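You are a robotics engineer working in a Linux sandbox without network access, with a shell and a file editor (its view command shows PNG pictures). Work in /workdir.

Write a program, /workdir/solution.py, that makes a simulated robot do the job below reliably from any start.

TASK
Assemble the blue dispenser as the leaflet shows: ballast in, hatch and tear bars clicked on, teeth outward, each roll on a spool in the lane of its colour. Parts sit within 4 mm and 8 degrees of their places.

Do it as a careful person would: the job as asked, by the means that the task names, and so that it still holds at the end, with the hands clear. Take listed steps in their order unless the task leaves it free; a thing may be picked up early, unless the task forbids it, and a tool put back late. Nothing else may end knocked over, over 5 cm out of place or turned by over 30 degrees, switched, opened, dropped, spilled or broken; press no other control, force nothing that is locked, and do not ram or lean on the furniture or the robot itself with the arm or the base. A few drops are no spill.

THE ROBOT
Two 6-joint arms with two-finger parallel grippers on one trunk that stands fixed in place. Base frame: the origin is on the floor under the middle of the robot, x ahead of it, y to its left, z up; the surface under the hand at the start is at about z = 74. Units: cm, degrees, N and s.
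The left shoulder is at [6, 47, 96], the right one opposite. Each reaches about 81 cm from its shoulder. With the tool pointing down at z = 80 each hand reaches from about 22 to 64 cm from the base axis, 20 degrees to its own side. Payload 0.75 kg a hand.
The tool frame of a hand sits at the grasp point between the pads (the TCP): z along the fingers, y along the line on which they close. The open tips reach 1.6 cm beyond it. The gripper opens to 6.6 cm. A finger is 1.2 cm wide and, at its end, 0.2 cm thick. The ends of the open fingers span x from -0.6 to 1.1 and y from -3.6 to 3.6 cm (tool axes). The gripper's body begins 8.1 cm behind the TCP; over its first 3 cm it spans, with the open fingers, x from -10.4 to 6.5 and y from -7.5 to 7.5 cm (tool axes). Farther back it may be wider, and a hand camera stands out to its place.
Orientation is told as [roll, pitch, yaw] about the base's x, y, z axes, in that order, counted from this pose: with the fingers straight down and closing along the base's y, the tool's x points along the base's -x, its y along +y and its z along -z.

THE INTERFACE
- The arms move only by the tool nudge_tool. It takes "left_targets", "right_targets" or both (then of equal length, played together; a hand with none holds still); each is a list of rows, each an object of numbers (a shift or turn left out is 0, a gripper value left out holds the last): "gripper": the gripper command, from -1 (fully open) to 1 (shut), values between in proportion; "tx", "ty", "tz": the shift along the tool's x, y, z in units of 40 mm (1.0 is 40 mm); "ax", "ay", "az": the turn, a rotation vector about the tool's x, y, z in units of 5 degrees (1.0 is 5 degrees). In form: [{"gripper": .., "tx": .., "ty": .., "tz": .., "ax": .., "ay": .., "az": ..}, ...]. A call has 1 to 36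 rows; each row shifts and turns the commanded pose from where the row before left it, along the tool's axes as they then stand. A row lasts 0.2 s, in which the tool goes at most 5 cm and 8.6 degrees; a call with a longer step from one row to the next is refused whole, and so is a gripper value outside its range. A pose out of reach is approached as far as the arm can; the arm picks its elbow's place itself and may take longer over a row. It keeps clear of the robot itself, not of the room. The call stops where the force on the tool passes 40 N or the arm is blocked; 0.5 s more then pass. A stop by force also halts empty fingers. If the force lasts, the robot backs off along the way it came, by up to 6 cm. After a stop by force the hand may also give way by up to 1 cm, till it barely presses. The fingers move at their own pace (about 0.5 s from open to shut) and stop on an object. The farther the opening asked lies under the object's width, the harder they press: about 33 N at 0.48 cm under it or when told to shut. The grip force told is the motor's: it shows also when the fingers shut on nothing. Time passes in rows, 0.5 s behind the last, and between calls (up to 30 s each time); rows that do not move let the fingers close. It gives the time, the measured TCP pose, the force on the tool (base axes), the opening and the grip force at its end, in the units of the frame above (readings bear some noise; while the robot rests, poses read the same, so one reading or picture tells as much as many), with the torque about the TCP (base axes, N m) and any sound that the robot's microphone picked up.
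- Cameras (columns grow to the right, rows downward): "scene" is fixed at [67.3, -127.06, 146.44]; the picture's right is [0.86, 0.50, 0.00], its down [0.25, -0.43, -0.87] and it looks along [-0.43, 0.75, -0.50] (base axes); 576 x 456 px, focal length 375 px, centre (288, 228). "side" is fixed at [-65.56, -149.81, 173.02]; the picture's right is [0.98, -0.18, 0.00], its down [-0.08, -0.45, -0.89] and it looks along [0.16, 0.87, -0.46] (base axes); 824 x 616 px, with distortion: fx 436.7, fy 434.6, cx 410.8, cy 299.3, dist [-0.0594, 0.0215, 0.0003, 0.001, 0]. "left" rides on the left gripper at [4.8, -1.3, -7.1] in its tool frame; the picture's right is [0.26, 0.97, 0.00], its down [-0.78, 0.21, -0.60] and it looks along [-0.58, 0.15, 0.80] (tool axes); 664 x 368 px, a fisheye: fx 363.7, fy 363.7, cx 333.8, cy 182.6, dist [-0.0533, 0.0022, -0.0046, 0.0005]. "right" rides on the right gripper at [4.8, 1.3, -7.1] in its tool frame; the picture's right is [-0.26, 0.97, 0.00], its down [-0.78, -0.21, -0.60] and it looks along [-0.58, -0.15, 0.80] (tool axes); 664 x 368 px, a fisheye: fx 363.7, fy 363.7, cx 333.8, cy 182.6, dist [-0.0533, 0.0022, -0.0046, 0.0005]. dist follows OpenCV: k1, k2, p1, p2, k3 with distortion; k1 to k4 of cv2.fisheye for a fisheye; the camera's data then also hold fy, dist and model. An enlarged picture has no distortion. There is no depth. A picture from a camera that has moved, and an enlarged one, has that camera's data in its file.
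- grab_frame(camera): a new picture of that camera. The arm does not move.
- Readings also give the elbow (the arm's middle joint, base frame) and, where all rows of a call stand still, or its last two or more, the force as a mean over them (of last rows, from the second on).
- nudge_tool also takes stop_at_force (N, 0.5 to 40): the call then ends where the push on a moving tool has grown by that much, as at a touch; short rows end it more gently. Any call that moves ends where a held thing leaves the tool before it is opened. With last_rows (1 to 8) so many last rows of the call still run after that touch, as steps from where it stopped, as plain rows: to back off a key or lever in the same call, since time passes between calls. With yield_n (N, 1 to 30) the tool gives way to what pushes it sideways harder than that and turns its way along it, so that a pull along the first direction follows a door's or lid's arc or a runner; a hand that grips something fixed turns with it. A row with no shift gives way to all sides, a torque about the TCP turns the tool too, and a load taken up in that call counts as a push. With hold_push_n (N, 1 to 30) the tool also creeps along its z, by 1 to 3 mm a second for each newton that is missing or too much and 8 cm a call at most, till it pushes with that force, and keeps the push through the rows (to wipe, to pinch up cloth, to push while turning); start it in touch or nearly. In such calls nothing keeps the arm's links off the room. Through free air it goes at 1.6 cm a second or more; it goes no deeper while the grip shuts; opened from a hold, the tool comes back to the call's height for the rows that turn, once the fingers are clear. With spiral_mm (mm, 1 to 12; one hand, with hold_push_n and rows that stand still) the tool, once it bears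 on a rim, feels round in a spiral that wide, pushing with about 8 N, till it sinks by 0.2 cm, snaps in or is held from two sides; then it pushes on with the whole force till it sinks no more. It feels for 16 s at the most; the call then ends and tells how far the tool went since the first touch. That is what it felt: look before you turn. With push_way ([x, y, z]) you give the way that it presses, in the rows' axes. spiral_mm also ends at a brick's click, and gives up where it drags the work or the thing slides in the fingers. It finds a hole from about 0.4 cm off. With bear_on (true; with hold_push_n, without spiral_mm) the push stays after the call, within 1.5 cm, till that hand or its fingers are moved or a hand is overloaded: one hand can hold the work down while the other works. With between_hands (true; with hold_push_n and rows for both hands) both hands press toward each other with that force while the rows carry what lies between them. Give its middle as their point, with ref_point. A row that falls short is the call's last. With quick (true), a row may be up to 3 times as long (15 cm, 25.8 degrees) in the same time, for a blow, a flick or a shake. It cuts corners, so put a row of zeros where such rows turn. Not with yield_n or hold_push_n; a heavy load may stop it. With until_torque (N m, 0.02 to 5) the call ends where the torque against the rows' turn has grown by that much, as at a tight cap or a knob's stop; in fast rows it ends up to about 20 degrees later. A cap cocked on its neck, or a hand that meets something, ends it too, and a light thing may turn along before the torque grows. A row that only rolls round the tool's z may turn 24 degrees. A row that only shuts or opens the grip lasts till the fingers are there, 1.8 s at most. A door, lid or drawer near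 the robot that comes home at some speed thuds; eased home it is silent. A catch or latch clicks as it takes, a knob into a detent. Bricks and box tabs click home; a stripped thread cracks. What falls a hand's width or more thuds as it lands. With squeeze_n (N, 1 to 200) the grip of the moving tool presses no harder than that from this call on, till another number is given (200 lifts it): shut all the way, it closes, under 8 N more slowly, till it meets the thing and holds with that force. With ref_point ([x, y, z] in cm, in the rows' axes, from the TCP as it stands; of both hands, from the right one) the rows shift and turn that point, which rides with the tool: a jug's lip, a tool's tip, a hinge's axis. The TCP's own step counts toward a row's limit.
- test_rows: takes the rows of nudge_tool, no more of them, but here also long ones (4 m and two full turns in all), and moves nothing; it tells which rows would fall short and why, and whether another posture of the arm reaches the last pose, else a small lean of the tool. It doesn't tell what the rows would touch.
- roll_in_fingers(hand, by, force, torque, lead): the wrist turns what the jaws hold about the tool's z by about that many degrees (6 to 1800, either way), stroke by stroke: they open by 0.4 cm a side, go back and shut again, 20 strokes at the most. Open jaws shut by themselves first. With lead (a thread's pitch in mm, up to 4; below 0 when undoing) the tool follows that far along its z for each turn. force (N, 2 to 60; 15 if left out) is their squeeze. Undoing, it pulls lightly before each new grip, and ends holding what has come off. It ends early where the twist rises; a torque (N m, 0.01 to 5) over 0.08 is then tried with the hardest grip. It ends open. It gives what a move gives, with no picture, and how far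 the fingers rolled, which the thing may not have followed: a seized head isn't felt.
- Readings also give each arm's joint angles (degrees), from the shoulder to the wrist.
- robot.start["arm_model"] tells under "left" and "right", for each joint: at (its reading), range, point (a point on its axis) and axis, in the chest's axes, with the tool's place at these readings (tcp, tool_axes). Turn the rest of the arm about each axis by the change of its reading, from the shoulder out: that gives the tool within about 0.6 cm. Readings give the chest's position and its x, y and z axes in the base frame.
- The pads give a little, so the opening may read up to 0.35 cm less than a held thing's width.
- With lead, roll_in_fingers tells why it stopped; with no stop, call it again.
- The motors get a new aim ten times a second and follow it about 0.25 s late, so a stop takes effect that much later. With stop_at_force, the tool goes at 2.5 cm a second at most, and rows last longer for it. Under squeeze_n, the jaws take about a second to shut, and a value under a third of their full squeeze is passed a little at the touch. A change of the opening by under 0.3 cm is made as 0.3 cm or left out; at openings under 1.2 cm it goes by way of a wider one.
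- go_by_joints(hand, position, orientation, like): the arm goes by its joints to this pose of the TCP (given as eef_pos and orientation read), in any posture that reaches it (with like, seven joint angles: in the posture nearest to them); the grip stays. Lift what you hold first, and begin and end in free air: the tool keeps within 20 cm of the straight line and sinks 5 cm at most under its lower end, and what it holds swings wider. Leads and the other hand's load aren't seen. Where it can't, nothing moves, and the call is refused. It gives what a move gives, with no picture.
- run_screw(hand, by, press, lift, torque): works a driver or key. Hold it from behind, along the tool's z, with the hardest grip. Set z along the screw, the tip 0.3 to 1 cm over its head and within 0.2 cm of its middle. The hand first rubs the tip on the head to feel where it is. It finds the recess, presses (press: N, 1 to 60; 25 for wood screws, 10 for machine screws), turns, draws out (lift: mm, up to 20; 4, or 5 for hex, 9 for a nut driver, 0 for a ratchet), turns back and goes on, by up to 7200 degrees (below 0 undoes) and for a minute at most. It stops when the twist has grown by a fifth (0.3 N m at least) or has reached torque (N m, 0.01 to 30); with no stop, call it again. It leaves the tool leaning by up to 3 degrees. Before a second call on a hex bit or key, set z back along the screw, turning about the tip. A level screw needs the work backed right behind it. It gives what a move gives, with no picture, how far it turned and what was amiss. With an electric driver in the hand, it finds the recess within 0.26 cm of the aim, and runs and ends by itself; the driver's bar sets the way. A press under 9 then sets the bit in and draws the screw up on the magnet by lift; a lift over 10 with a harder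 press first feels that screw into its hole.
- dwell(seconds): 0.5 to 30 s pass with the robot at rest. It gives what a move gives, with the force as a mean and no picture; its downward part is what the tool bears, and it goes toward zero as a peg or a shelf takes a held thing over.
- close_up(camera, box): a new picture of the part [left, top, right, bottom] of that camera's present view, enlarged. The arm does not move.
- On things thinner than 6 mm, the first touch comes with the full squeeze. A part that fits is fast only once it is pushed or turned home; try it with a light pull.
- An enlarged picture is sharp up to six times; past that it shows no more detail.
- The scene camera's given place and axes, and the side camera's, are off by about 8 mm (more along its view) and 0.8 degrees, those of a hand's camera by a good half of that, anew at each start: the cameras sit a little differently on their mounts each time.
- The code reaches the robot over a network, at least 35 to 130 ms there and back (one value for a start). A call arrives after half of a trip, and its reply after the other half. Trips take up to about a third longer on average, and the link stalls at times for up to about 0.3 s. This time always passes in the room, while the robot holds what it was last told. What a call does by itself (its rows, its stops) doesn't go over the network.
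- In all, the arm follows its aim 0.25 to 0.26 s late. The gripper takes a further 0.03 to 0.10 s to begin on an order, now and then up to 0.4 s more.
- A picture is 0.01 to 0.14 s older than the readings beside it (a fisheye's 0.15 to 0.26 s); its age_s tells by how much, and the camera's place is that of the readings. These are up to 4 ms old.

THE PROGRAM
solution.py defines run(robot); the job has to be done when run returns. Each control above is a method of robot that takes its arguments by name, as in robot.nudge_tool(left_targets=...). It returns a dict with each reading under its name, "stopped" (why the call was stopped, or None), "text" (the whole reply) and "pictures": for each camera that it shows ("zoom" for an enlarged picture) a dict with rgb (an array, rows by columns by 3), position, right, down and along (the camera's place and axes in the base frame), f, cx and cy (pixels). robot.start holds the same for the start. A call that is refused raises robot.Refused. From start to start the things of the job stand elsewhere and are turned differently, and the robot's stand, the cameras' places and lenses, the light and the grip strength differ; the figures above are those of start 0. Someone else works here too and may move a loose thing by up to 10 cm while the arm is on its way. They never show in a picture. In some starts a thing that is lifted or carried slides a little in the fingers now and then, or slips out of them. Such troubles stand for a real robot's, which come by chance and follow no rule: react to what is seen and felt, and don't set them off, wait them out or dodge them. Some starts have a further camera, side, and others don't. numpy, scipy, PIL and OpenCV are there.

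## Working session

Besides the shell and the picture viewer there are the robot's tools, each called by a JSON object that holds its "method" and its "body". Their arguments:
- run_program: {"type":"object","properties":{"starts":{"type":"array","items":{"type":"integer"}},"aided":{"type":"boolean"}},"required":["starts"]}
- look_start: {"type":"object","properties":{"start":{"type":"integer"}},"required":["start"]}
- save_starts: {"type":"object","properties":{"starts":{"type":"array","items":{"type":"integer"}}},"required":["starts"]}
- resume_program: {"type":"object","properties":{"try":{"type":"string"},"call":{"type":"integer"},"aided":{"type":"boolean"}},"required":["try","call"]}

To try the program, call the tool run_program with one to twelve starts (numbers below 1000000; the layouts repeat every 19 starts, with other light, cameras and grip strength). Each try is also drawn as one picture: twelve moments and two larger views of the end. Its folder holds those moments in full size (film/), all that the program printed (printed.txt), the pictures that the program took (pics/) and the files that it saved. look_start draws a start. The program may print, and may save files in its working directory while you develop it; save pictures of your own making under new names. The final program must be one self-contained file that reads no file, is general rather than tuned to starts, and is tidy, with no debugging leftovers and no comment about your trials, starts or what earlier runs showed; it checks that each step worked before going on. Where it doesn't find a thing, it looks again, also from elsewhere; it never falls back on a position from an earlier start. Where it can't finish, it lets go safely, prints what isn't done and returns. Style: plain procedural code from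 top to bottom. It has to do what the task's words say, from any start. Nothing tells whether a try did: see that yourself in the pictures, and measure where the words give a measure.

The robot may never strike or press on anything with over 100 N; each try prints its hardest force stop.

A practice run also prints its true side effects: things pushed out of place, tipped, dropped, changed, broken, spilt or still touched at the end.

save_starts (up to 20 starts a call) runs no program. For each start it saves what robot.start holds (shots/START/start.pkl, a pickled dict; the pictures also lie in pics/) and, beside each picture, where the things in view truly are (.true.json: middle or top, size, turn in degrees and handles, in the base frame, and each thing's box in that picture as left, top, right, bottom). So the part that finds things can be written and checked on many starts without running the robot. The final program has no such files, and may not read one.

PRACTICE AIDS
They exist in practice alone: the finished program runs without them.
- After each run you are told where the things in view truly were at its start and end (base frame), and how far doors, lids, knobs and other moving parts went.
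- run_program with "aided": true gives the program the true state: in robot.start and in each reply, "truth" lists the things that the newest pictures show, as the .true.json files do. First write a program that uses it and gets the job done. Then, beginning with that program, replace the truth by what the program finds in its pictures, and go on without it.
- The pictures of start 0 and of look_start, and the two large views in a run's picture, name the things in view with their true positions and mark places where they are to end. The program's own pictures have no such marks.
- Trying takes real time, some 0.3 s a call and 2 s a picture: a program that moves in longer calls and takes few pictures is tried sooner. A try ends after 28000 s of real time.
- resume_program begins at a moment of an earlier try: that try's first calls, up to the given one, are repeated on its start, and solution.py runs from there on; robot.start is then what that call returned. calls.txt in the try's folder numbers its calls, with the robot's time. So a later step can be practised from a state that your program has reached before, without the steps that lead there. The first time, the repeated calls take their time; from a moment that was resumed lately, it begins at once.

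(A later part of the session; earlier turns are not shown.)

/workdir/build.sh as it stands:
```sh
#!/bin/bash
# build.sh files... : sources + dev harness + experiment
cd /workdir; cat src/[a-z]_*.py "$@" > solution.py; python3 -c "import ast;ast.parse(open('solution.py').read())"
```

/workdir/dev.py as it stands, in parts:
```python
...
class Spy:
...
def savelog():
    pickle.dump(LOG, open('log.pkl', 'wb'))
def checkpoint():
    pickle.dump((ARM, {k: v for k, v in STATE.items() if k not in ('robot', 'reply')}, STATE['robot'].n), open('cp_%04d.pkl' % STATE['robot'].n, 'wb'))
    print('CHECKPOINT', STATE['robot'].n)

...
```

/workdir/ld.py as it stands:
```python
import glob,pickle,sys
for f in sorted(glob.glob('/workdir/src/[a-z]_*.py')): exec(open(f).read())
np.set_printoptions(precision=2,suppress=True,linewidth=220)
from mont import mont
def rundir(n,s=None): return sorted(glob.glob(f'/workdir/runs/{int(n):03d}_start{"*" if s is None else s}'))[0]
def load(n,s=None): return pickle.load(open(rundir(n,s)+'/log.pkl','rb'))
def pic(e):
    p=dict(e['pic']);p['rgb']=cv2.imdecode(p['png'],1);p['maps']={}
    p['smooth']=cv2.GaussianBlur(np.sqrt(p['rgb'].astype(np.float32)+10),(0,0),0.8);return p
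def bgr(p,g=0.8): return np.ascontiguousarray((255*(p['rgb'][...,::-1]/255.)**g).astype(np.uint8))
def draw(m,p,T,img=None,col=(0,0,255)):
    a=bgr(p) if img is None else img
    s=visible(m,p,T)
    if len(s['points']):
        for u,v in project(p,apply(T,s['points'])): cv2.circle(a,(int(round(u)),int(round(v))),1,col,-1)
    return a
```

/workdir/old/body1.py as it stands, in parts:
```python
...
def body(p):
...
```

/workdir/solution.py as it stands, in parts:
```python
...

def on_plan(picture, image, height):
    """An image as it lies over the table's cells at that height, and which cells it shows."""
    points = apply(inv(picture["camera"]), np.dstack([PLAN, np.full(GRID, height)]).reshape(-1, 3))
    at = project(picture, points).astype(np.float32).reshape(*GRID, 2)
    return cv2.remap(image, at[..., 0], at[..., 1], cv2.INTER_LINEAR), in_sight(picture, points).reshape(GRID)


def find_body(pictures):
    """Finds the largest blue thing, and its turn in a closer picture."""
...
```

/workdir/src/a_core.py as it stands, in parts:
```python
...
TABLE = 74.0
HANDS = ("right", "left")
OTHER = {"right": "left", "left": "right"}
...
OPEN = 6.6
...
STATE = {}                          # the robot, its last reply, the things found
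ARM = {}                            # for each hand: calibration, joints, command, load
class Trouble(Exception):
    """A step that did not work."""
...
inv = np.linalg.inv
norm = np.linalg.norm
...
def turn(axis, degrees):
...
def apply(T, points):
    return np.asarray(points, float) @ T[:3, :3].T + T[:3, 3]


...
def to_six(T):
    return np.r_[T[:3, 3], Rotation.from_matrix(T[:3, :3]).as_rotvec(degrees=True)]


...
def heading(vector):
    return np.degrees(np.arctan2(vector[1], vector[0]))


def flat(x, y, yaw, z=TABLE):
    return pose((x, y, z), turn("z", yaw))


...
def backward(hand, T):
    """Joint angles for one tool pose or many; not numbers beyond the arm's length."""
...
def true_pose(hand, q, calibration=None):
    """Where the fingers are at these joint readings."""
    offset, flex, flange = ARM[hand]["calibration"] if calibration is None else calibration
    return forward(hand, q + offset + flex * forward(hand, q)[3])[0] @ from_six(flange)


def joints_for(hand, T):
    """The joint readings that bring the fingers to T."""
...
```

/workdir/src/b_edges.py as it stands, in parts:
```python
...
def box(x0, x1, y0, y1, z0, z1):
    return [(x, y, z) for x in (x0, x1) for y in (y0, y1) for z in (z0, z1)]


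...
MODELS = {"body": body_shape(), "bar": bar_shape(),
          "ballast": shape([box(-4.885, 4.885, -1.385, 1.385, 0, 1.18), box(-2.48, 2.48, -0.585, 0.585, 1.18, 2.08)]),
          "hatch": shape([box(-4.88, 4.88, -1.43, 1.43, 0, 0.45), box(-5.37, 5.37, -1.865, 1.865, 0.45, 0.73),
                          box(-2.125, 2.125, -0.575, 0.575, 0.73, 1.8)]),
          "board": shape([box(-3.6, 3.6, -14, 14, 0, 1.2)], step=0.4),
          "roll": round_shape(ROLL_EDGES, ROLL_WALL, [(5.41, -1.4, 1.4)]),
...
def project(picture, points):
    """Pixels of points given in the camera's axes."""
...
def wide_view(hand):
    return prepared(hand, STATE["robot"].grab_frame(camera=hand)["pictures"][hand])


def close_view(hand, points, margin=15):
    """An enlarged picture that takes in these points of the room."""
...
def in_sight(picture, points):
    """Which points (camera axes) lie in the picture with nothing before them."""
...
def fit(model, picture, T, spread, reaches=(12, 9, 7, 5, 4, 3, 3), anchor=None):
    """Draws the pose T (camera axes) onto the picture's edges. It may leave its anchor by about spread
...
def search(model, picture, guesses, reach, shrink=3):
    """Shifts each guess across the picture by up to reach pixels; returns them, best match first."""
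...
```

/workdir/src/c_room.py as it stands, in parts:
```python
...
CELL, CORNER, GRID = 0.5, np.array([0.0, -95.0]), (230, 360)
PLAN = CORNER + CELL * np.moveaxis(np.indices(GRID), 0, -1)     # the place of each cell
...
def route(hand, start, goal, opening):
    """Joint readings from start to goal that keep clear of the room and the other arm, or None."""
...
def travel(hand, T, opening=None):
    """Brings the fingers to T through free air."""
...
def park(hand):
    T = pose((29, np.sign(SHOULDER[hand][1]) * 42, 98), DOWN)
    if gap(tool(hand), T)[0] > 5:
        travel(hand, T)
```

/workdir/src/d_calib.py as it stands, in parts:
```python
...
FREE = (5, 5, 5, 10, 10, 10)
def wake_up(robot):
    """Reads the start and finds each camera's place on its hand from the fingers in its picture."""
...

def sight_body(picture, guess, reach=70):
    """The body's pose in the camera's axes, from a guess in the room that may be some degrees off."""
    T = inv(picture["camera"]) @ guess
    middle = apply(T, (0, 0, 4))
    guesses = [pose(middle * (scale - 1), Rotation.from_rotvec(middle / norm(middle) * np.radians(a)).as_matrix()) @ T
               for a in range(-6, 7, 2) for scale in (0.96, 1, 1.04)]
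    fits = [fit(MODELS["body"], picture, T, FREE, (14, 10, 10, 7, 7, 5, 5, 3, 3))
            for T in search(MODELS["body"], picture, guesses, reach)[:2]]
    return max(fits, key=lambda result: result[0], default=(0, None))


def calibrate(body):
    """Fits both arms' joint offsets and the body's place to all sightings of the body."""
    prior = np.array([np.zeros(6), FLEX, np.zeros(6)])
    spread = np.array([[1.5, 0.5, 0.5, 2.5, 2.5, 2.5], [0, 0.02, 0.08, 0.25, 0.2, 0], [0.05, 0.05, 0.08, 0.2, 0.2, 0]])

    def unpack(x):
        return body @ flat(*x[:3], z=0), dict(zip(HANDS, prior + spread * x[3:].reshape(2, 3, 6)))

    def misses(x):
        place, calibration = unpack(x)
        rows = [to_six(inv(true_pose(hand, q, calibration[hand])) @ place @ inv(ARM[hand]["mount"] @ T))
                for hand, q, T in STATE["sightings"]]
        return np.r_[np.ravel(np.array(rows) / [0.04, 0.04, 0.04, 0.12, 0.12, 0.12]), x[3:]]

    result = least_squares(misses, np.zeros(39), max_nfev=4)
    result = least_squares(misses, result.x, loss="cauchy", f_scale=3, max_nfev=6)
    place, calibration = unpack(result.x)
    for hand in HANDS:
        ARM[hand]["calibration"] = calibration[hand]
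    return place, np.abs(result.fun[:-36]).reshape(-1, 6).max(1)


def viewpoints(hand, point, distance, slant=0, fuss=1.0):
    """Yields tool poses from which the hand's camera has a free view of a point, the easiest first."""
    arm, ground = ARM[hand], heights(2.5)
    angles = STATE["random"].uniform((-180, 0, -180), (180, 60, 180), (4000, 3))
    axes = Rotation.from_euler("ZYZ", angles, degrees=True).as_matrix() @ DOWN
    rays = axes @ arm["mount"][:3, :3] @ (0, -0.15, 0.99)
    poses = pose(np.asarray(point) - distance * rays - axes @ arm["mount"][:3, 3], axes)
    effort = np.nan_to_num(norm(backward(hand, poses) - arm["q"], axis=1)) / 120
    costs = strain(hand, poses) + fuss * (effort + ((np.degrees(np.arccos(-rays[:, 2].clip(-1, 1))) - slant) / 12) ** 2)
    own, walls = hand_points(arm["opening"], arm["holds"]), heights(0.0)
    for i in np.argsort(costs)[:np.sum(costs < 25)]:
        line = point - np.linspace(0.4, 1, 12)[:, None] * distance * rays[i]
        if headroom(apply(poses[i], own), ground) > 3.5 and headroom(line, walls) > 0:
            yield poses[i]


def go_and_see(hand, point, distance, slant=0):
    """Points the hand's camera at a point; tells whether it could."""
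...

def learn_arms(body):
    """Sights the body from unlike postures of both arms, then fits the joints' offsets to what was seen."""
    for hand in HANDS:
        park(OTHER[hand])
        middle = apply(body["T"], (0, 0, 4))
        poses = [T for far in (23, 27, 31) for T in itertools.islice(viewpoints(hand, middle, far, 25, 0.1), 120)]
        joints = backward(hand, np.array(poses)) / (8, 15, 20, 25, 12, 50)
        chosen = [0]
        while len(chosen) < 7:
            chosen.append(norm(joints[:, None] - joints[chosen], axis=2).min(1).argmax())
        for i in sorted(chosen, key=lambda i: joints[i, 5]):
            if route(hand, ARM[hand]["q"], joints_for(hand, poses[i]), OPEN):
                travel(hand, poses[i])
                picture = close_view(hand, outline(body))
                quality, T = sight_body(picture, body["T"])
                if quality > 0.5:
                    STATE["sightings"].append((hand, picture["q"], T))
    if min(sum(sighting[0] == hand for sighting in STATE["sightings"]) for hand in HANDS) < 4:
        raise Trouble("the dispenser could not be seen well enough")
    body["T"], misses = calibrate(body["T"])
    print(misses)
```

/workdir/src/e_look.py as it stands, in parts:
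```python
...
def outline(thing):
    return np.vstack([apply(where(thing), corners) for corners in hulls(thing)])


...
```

View /workdir/v/a.png

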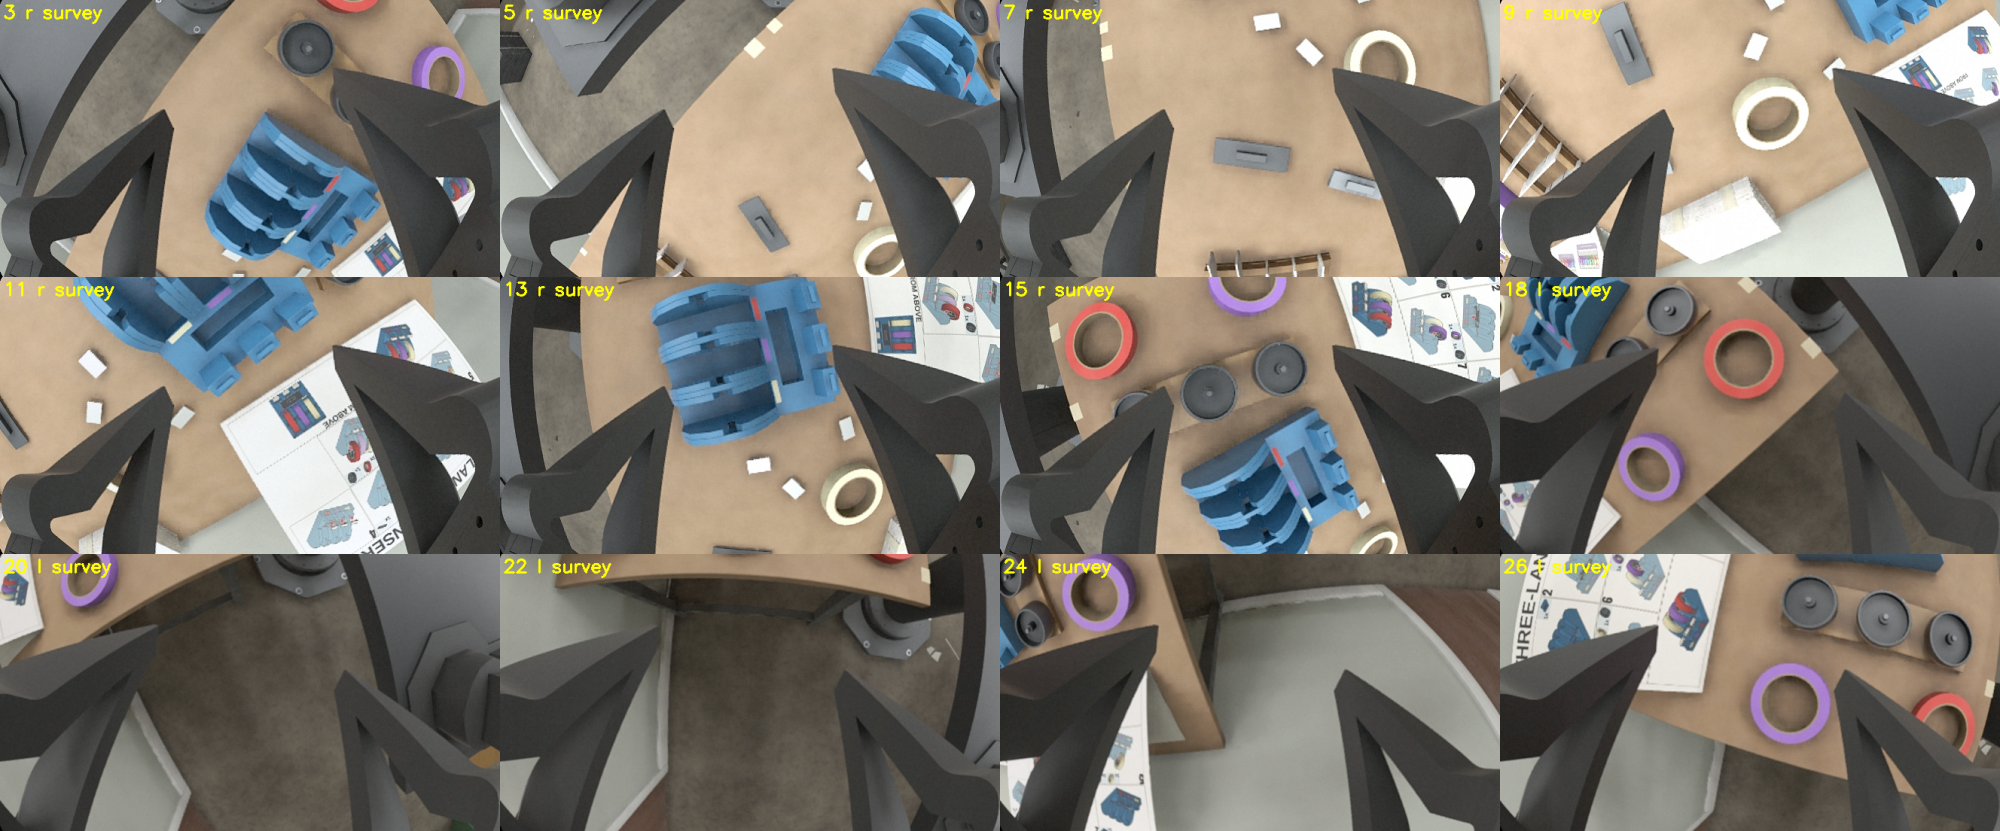

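View /workdir/v/b.png

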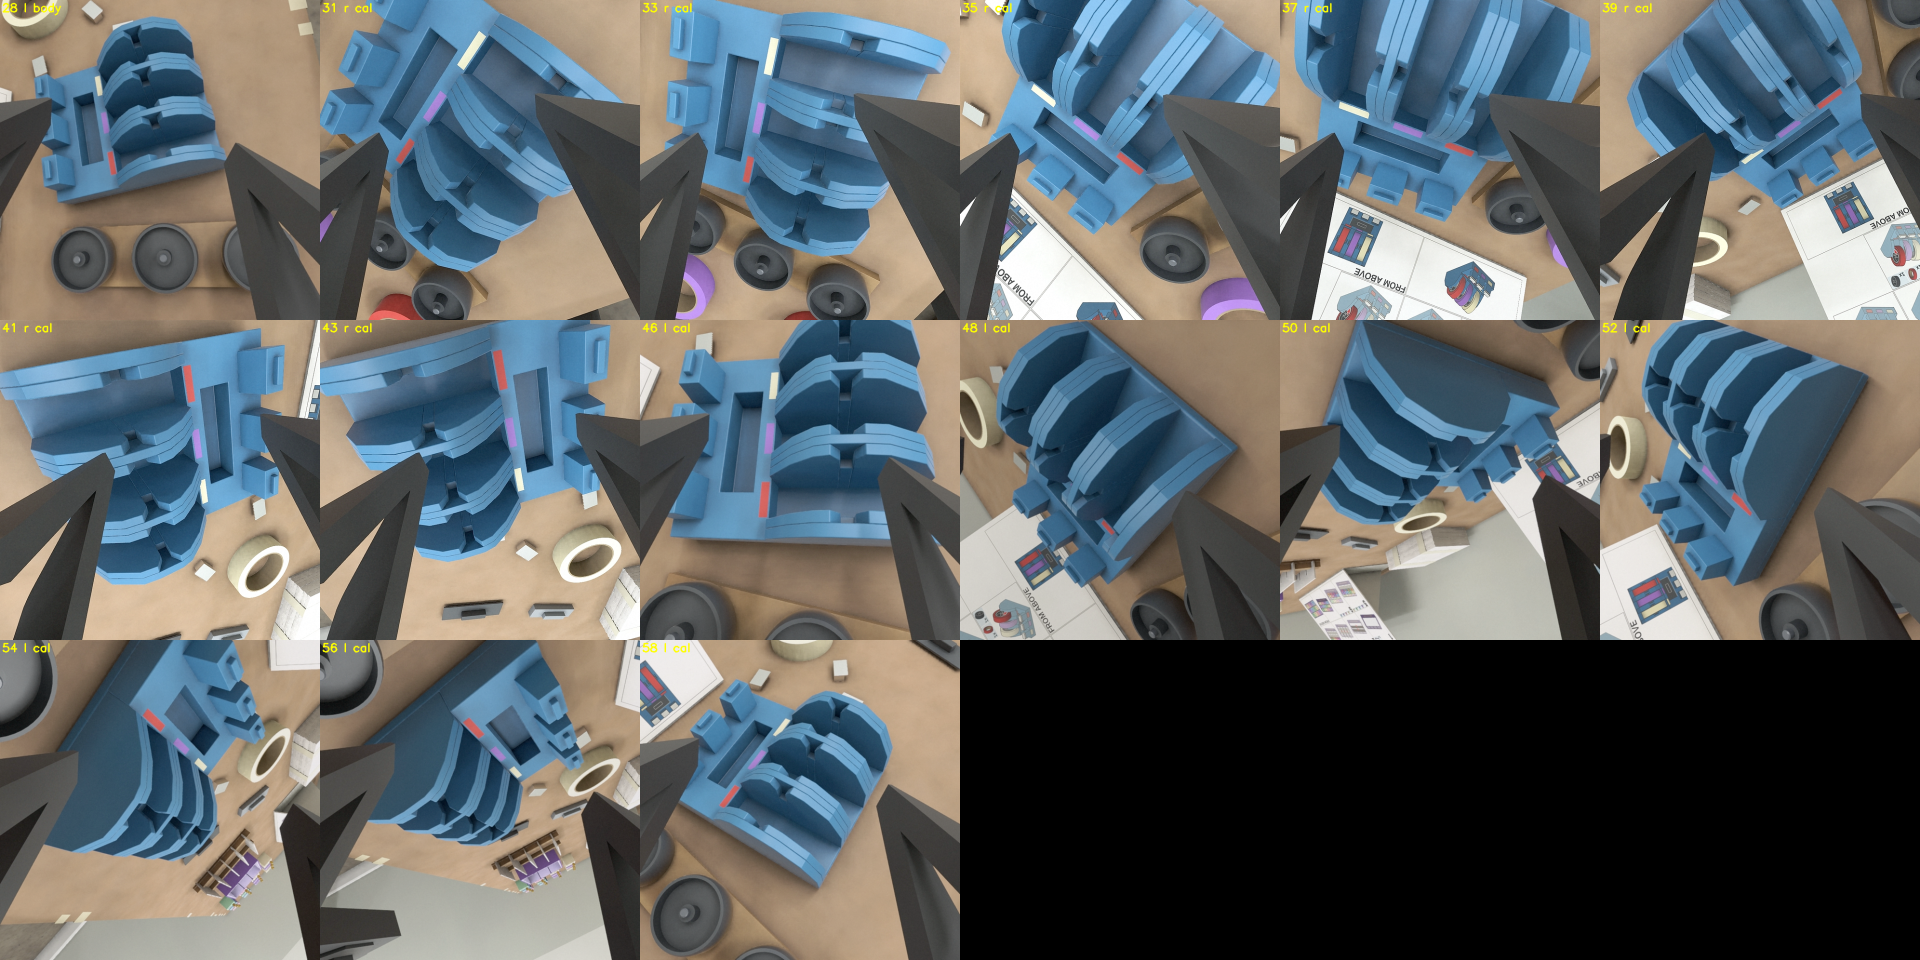

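```bash
cd /workdir && cat > tc.py <<'EOF'
exec(open('ld.py').read())
import time
def setup_run(run,s):
    L=load(run,s);d=pickle.load(open(f'shots/{s}/start.pkl','rb'))
    class R: start=d
    wake_up(R);return L
if __name__=='__main__':
  for s,b in ((0,(50.24,3.8,-73.37)),(5,(52.66,-19.54,99.06))):
    L=setup_run(18,s);B=flat(*b,74.13)
    P=[pic(e) for e in L if e['kind']=='pic' and e['tag'] in('body','cal')]
    res={}
    for rnd in range(3):
        t0=time.time()
        for i,p in enumerate(P):
            p['camera']=true_pose(p['hand'],p['q'])@ARM[p['hand']]['mount']
            q,T=sight_body(p,B)
            if q>res.get(i,(0,))[0]: res[i]=q,T
        print(np.array([res[i][0] for i in range(len(P))]),time.time()-t0);t0=time.time()
        STATE['sightings']=[(P[i]['hand'],P[i]['q'],res[i][1]) for i in res if res[i][0]>.5]
        B,m=calibrate(B);print('   miss',m,B[:2,3],heading(B[:3,0]),time.time()-t0)
    for h in HANDS: print(ARM[h]['calibration'].round(2).tolist())
    for h,q,T in STATE['sightings']: print(h,q.round(),to_six(inv(true_pose(h,q))@B@inv(ARM[h]['mount']@T)))
EOF
python3 tc.py
```

```text
[0.86 0.88 0.87 0.9  0.89 0.82 0.88 0.87 0.88 0.87 0.87 0.44 0.51 0.51 0.36] 13.121795654296875
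   miss [ 5.29  2.82  1.77  1.56  2.11  1.41  1.22  1.87  5.15  3.63  3.94 17.78 21.79] [49.28  1.97] -71.02070554783073 1.4397518634796143
[0.86 0.88 0.87 0.9  0.89 0.82 0.88 0.87 0.88 0.87 0.87 0.91 0.9  0.9  0.9 ] 10.909081935882568
   miss [1.18 1.32 1.38 1.06 0.82 1.68 1.69 2.97 2.99 0.81 3.04 3.33 1.45 1.28 2.32] [49.59  1.54] -71.14483696995991 1.9573442935943604
[0.86 0.88 0.87 0.9  0.89 0.82 0.88 0.87 0.88 0.87 0.87 0.91 0.9  0.9  0.9 ] 12.854528665542603
   miss [1.18 1.32 1.38 1.06 0.82 1.68 1.69 2.97 2.99 0.81 3.04 3.33 1.45 1.28 2.32] [49.59  1.54] -71.14470329016002 1.2169268131256104
[[-1.89, -0.61, 0.39, 3.91, -1.34, -1.18], [0.0, 0.01, 0.03, 0.33, 0.21, 0.0], [0.08, -0.03, 0.02, 0.4, 0.05, 0.0]]
[[1.53, -0.36, 0.18, -4.49, -2.8, -1.05], [0.0, 0.0, 0.03, 0.43, 0.16, 0.0], [0.09, 0.03, 0.04, -0.59, 0.17, 0.0]]
left [ -53.   33.   56.   -1.   66. -114.] [-0.02  0.05 -0.03  0.04  0.06 -0.02]
right [  58.   36.   80.  -46.   31. -142.] [ 0.01  0.   -0.02  0.16  0.11 -0.08]
right [ 52.  51.  40. -15.  73. -99.] [-0.02  0.06  0.01  0.04 -0.04 -0.02]
right [ 49.  21.  85.  -9.  52. -47.] [-0.01 -0.03 -0.04 -0.04 -0.07 -0.08]
right [36. 35. 61. 26. 79. -8.] [ 0.03 -0.02  0.01 -0.05  0.1   0.03]
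right [ 61.  36.  58. -11.  74.  33.] [ 0.04 -0.04 -0.02 -0.02 -0.2   0.02]
right [50. 40. 62. 10. 50. 85.] [-0.02 -0.01  0.02 -0.2   0.12  0.03]
right [ 38.  35.  81.  53.  30. 102.] [ 0.    0.03  0.07  0.36 -0.01  0.1 ]
left [ -46.   28.   86.   -8.   34. -111.] [ 0.01 -0.05  0.04 -0.13  0.36  0.1 ]
left [-47.  35.  69.  -6.  57. -81.] [0.02 0.   0.03 0.09 0.05 0.07]
left [-35.  28.  67. -25.  78. -27.] [-0.07  0.01 -0.01  0.02  0.37 -0.12]
left [-55.  35.  56.  11.  89.  -9.] [ 0.13  0.01 -0.01 -0.09 -0.25 -0.09]
left [-46.  26.  78.  12.  62.  49.] [ 0.01  0.01 -0.06 -0.   -0.09  0.14]
left [-37.  35.  55.   1.  81.  91.] [ 0.04 -0.05  0.03  0.14  0.   -0.15]
left [-45.  26.  89.  19.  35. 105.] [-0.02  0.02  0.02 -0.28 -0.25  0.06]
[0.9  0.46 0.4  0.45 0.46 0.52 0.41 0.9  0.84 0.38 0.52 0.87 0.85 0.85 0.46] 10.217118501663208
   miss [ 1.36 17.19 23.89  1.55 16.01  2.64  3.88  3.33] [ 52.35 -20.67] 103.14590765353172 0.6678545475006104
[0.9  0.88 0.89 0.84 0.87 0.87 0.87 0.9  0.84 0.84 0.89 0.87 0.85 0.85 0.81] 12.836520433425903
   miss [1.05 2.1  0.76 1.16 0.7  1.37 1.39 1.25 1.34 1.52 1.88 1.48 0.41 1.57 1.39] [ 52.62 -20.64] 103.67352761687835 1.4573957920074463
[0.9  0.88 0.89 0.85 0.87 0.87 0.87 0.9  0.84 0.84 0.89 0.87 0.85 0.85 0.81] 10.248610734939575
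   miss [1.05 2.09 0.79 1.01 0.67 1.31 1.35 1.27 1.35 1.52 1.89 1.48 0.43 1.59 1.37] [ 52.63 -20.64] 103.67844313585627 1.8389410972595215
[[2.33, 0.56, -0.55, -7.24, -0.12, -2.29], [0.0, 0.01, -0.03, 0.46, 0.34, 0.0], [0.05, 0.04, 0.08, -0.21, -0.11, 0.0]]
[[-0.63, 0.01, -0.37, 0.39, -2.22, -6.32], [0.0, 0.02, -0.01, 0.32, 0.13, 0.0], [0.06, -0.06, 0.02, 0.05, 0.1, 0.0]]
left [ -48.   42.   52.  -33.   47. -100.] [ 0.01 -0.01 -0.04  0.02  0.05 -0.03]
right [  28.   20.   98.  -10.   41. -109.] [ 0.02 -0.   -0.07 -0.05  0.25  0.06]
right [ 32.  27.  82. -13.  63. -85.] [-0.02 -0.02 -0.   -0.04  0.06 -0.1 ]
right [ 39.  42.  55. -14.  94. -16.] [ 0.03 -0.03  0.03 -0.12 -0.06 -0.08]
right [ 32.  30.  75.  -1.  75. -10.] [-0.02  0.03 -0.    0.    0.02 -0.03]
right [30. 16. 93. 12. 58. 40.] [ 0.05  0.05  0.01  0.1  -0.16  0.02]
right [ 34.  19.  98.   2.  36. 111.] [-0.05 -0.01  0.03 -0.1  -0.16  0.1 ]
right [ 34.  32.  72.   3.  64. 112.] [0.01 0.02 0.01 0.15 0.04 0.02]
left [ -50.   60.   37.  -28.   35. -116.] [-0.04 -0.01  0.03  0.04  0.16 -0.07]
left [ -69.   43.   63.   27.   32. -103.] [ 0.06 -0.04  0.02  0.02 -0.08  0.06]
left [-69.  48.  49.  29.  64. -10.] [-0.07  0.08 -0.07  0.05  0.19  0.13]
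left [-45.  37.  77. -65.  37.  -9.] [ 0.06 -0.01 -0.02 -0.05 -0.01 -0.  ]
left [-50.  35.  77.   5.  23.  85.] [-0.01  0.01 -0.01  0.05 -0.05 -0.02]
left [-42.  49.  48. -17.  53.  94.] [ 0.05 -0.04  0.06 -0.1  -0.03 -0.04]
left [-66.  42.  63.  52.  29. 145.] [-0.02  0.01  0.03 -0.02 -0.16 -0.03]
```

```bash
cd /workdir && python3 - <<'EOF'
s=open('src/d_calib.py').read()
a=s.index('def sight_body');b=s.index('def calibrate')
s=s[:a]+'''def sight_body(picture, guesses):
    """Looks for the body near these poses of the room and notes the sighting; gives its pose in the room, or None."""
    camera = true_pose(picture["hand"], picture["q"]) @ ARM[picture["hand"]]["mount"]
    for guess in search(MODELS["body"], picture, inv(camera) @ np.array(guesses), 130, 5)[:4]:
        for reaches in ((16, 14, 10, 10), (10, 7, 7, 5, 5, 3, 3)):
            quality, guess = fit(MODELS["body"], picture, guess, FREE, reaches)
        if quality > 0.68:
            STATE["sightings"].append((picture["hand"], picture["q"], guess))
            return camera @ guess
    return None


'''+s[b:]
s=s.replace('[[1.5, 0.5, 0.5, 2.5, 2.5, 2.5]','[[1.5, 0.5, 0.5, 4, 2.5, 4]')
s=s.replace('''    result = least_squares(misses, np.zeros(39), max_nfev=4)
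    result = least_squares(misses, result.x, loss="cauchy", f_scale=3, max_nfev=6)
    place, calibration = unpack(result.x)
    for hand in HANDS:
        ARM[hand]["calibration"] = calibration[hand]
    return place, np.abs(result.fun[:-36]).reshape(-1, 6).max(1)
''','''    result = least_squares(misses, np.zeros(39), max_nfev=5)
    result = least_squares(misses, result.x, loss="cauchy", f_scale=3, max_nfev=6)
    body["T"], calibration = unpack(result.x)
    for hand in HANDS:
        ARM[hand]["calibration"] = calibration[hand]
''').replace('return body @ flat(*x[:3], z=0)','return body["T"] @ flat(*x[:3], z=0)')
a=s.index('def learn_arms')
s=s[:a]+'''def find_body():
    """Looks over the table for a large blue thing, then closely for its turn."""
    for x, y in ((48, -4), (50, -26), (48, 16), (38, -12), (62, -12), (62, 8), (48, -42)):
        hand = "right" if y < 0 else "left"
        if not go_and_see(hand, (x, y, TABLE), 42):
            continue
        picture = wide_view(hand)
        rgb, shown = on_plan(picture, picture["rgb"].astype(np.float32), TABLE + 5)
        blue = ndimage.gaussian_filter(shown * (rgb[..., 2] > 1.4 * rgb[..., 0] + 8).astype(float), 6 / CELL)
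        middle = np.r_[PLAN[np.unravel_index(blue.argmax(), GRID)], TABLE + 4]
        if blue.max() > 0.3 and go_and_see(hand, middle, 32, 20):
            picture = close_view(hand, middle + box(-13, 13, -13, 13, -4, 4))
            T = sight_body(picture, [flat(*middle[:2], yaw) for yaw in range(0, 360, 4)])
            if T is not None:
                return dict(kind="body", T=flat(*apply(T, (0, 0, 4))[:2], heading(T[:3, 0]), TABLE + 0.13))
    raise Trouble("the dispenser was not found")


def learn_arms(body):
    """Sights the body from unlike postures of both arms, and fits the joints' offsets to what was seen."""
    pictures = []
    for hand in HANDS:
        park(OTHER[hand])
        middle = apply(body["T"], (0, 0, 4))
        poses = [T for far in (23, 27, 31) for T in itertools.islice(viewpoints(hand, middle, far, 25, 0.1), 120)]
        joints = backward(hand, np.array(poses)) / (8, 15, 20, 25, 12, 50)
        chosen = [0]
        while len(chosen) < 7:
            chosen.append(norm(joints[:, None] - joints[chosen], axis=2).min(1).argmax())
        for i in sorted(chosen, key=lambda i: joints[i, 5]):
            if route(hand, ARM[hand]["q"], joints_for(hand, poses[i]), OPEN):
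                travel(hand, poses[i])
                pictures.append(close_view(hand, outline(body)))
    for turns in (range(-12, 13, 3), range(-21, 22, 3), range(-4, 5, 2)):
        guesses = [body["T"] @ flat(0, 0, yaw, z) for yaw in turns for z in (-1, 1)]
        pictures = [picture for picture in pictures if sight_body(picture, guesses) is None]
        calibrate(body)
    if min(sum(sighting[0] == hand for sighting in STATE["sightings"]) for hand in HANDS) < 4:
        raise Trouble("the dispenser could not be seen well enough")
'''
s=s.replace('''def viewpoints(''','''def on_plan(picture, image, height):
    """An image as it lies over the table's cells at that height, and which cells it shows."""
    points = apply(inv(picture["camera"]), np.dstack([PLAN, np.full(GRID, height)]).reshape(-1, 3))
    at = project(picture, points).astype(np.float32).reshape(*GRID, 2)
    return cv2.remap(image, at[..., 0], at[..., 1], cv2.INTER_LINEAR), in_sight(picture, points).reshape(GRID)


def viewpoints(''')
open('src/d_calib.py','w').write(s)
EOF
cat > src/e_survey.py <<'EOF'


# ---------------------------------------------------------------- finding things on the table

def take_survey(places, distance=40):
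    pictures = []
    for hand in HANDS[::-1]:
        for x, y in places:
            if (y > 0) == (hand == "left") and go_and_see(hand, (x, y, TABLE), distance):
                pictures.append(wide_view(hand))
    return pictures


def whole_table(body):
    rows = [[(x, body["T"][1, 3] + y) for x in (34, 51, 68)] for y in (32, 15, -4, -22, -40)]
    return [place for i, row in enumerate(rows) for place in row[::(-1) ** i]]
EOF
cat > xa.py <<'EOF'

def run(robot):
    wake_up(Spy(robot))
    try:
        t0=time.time()
        STATE['tag']='body'; body = find_body(); STATE['things'].append(body); print(to_six(body['T']), time.time()-t0)
        STATE['tag']='cal'; learn_arms(body); print(to_six(body['T']), len(STATE['sightings']), time.time()-t0)
        for h in HANDS: print(ARM[h]['calibration'].round(2).tolist())
        print('res', np.array([np.abs(to_six(inv(true_pose(h,q))@body['T']@inv(ARM[h]['mount']@T))/[.04,.04,.04,.12,.12,.12]).max() for h,q,T in STATE['sightings']]).round(1))
        STATE['tag']='survey'; pics = take_survey(whole_table(body)); print('survey', len(pics), time.time()-t0)
        checkpoint()
    finally: savelog()
EOF
./build.sh dev.py xa.py
```

```text
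(no output)
```

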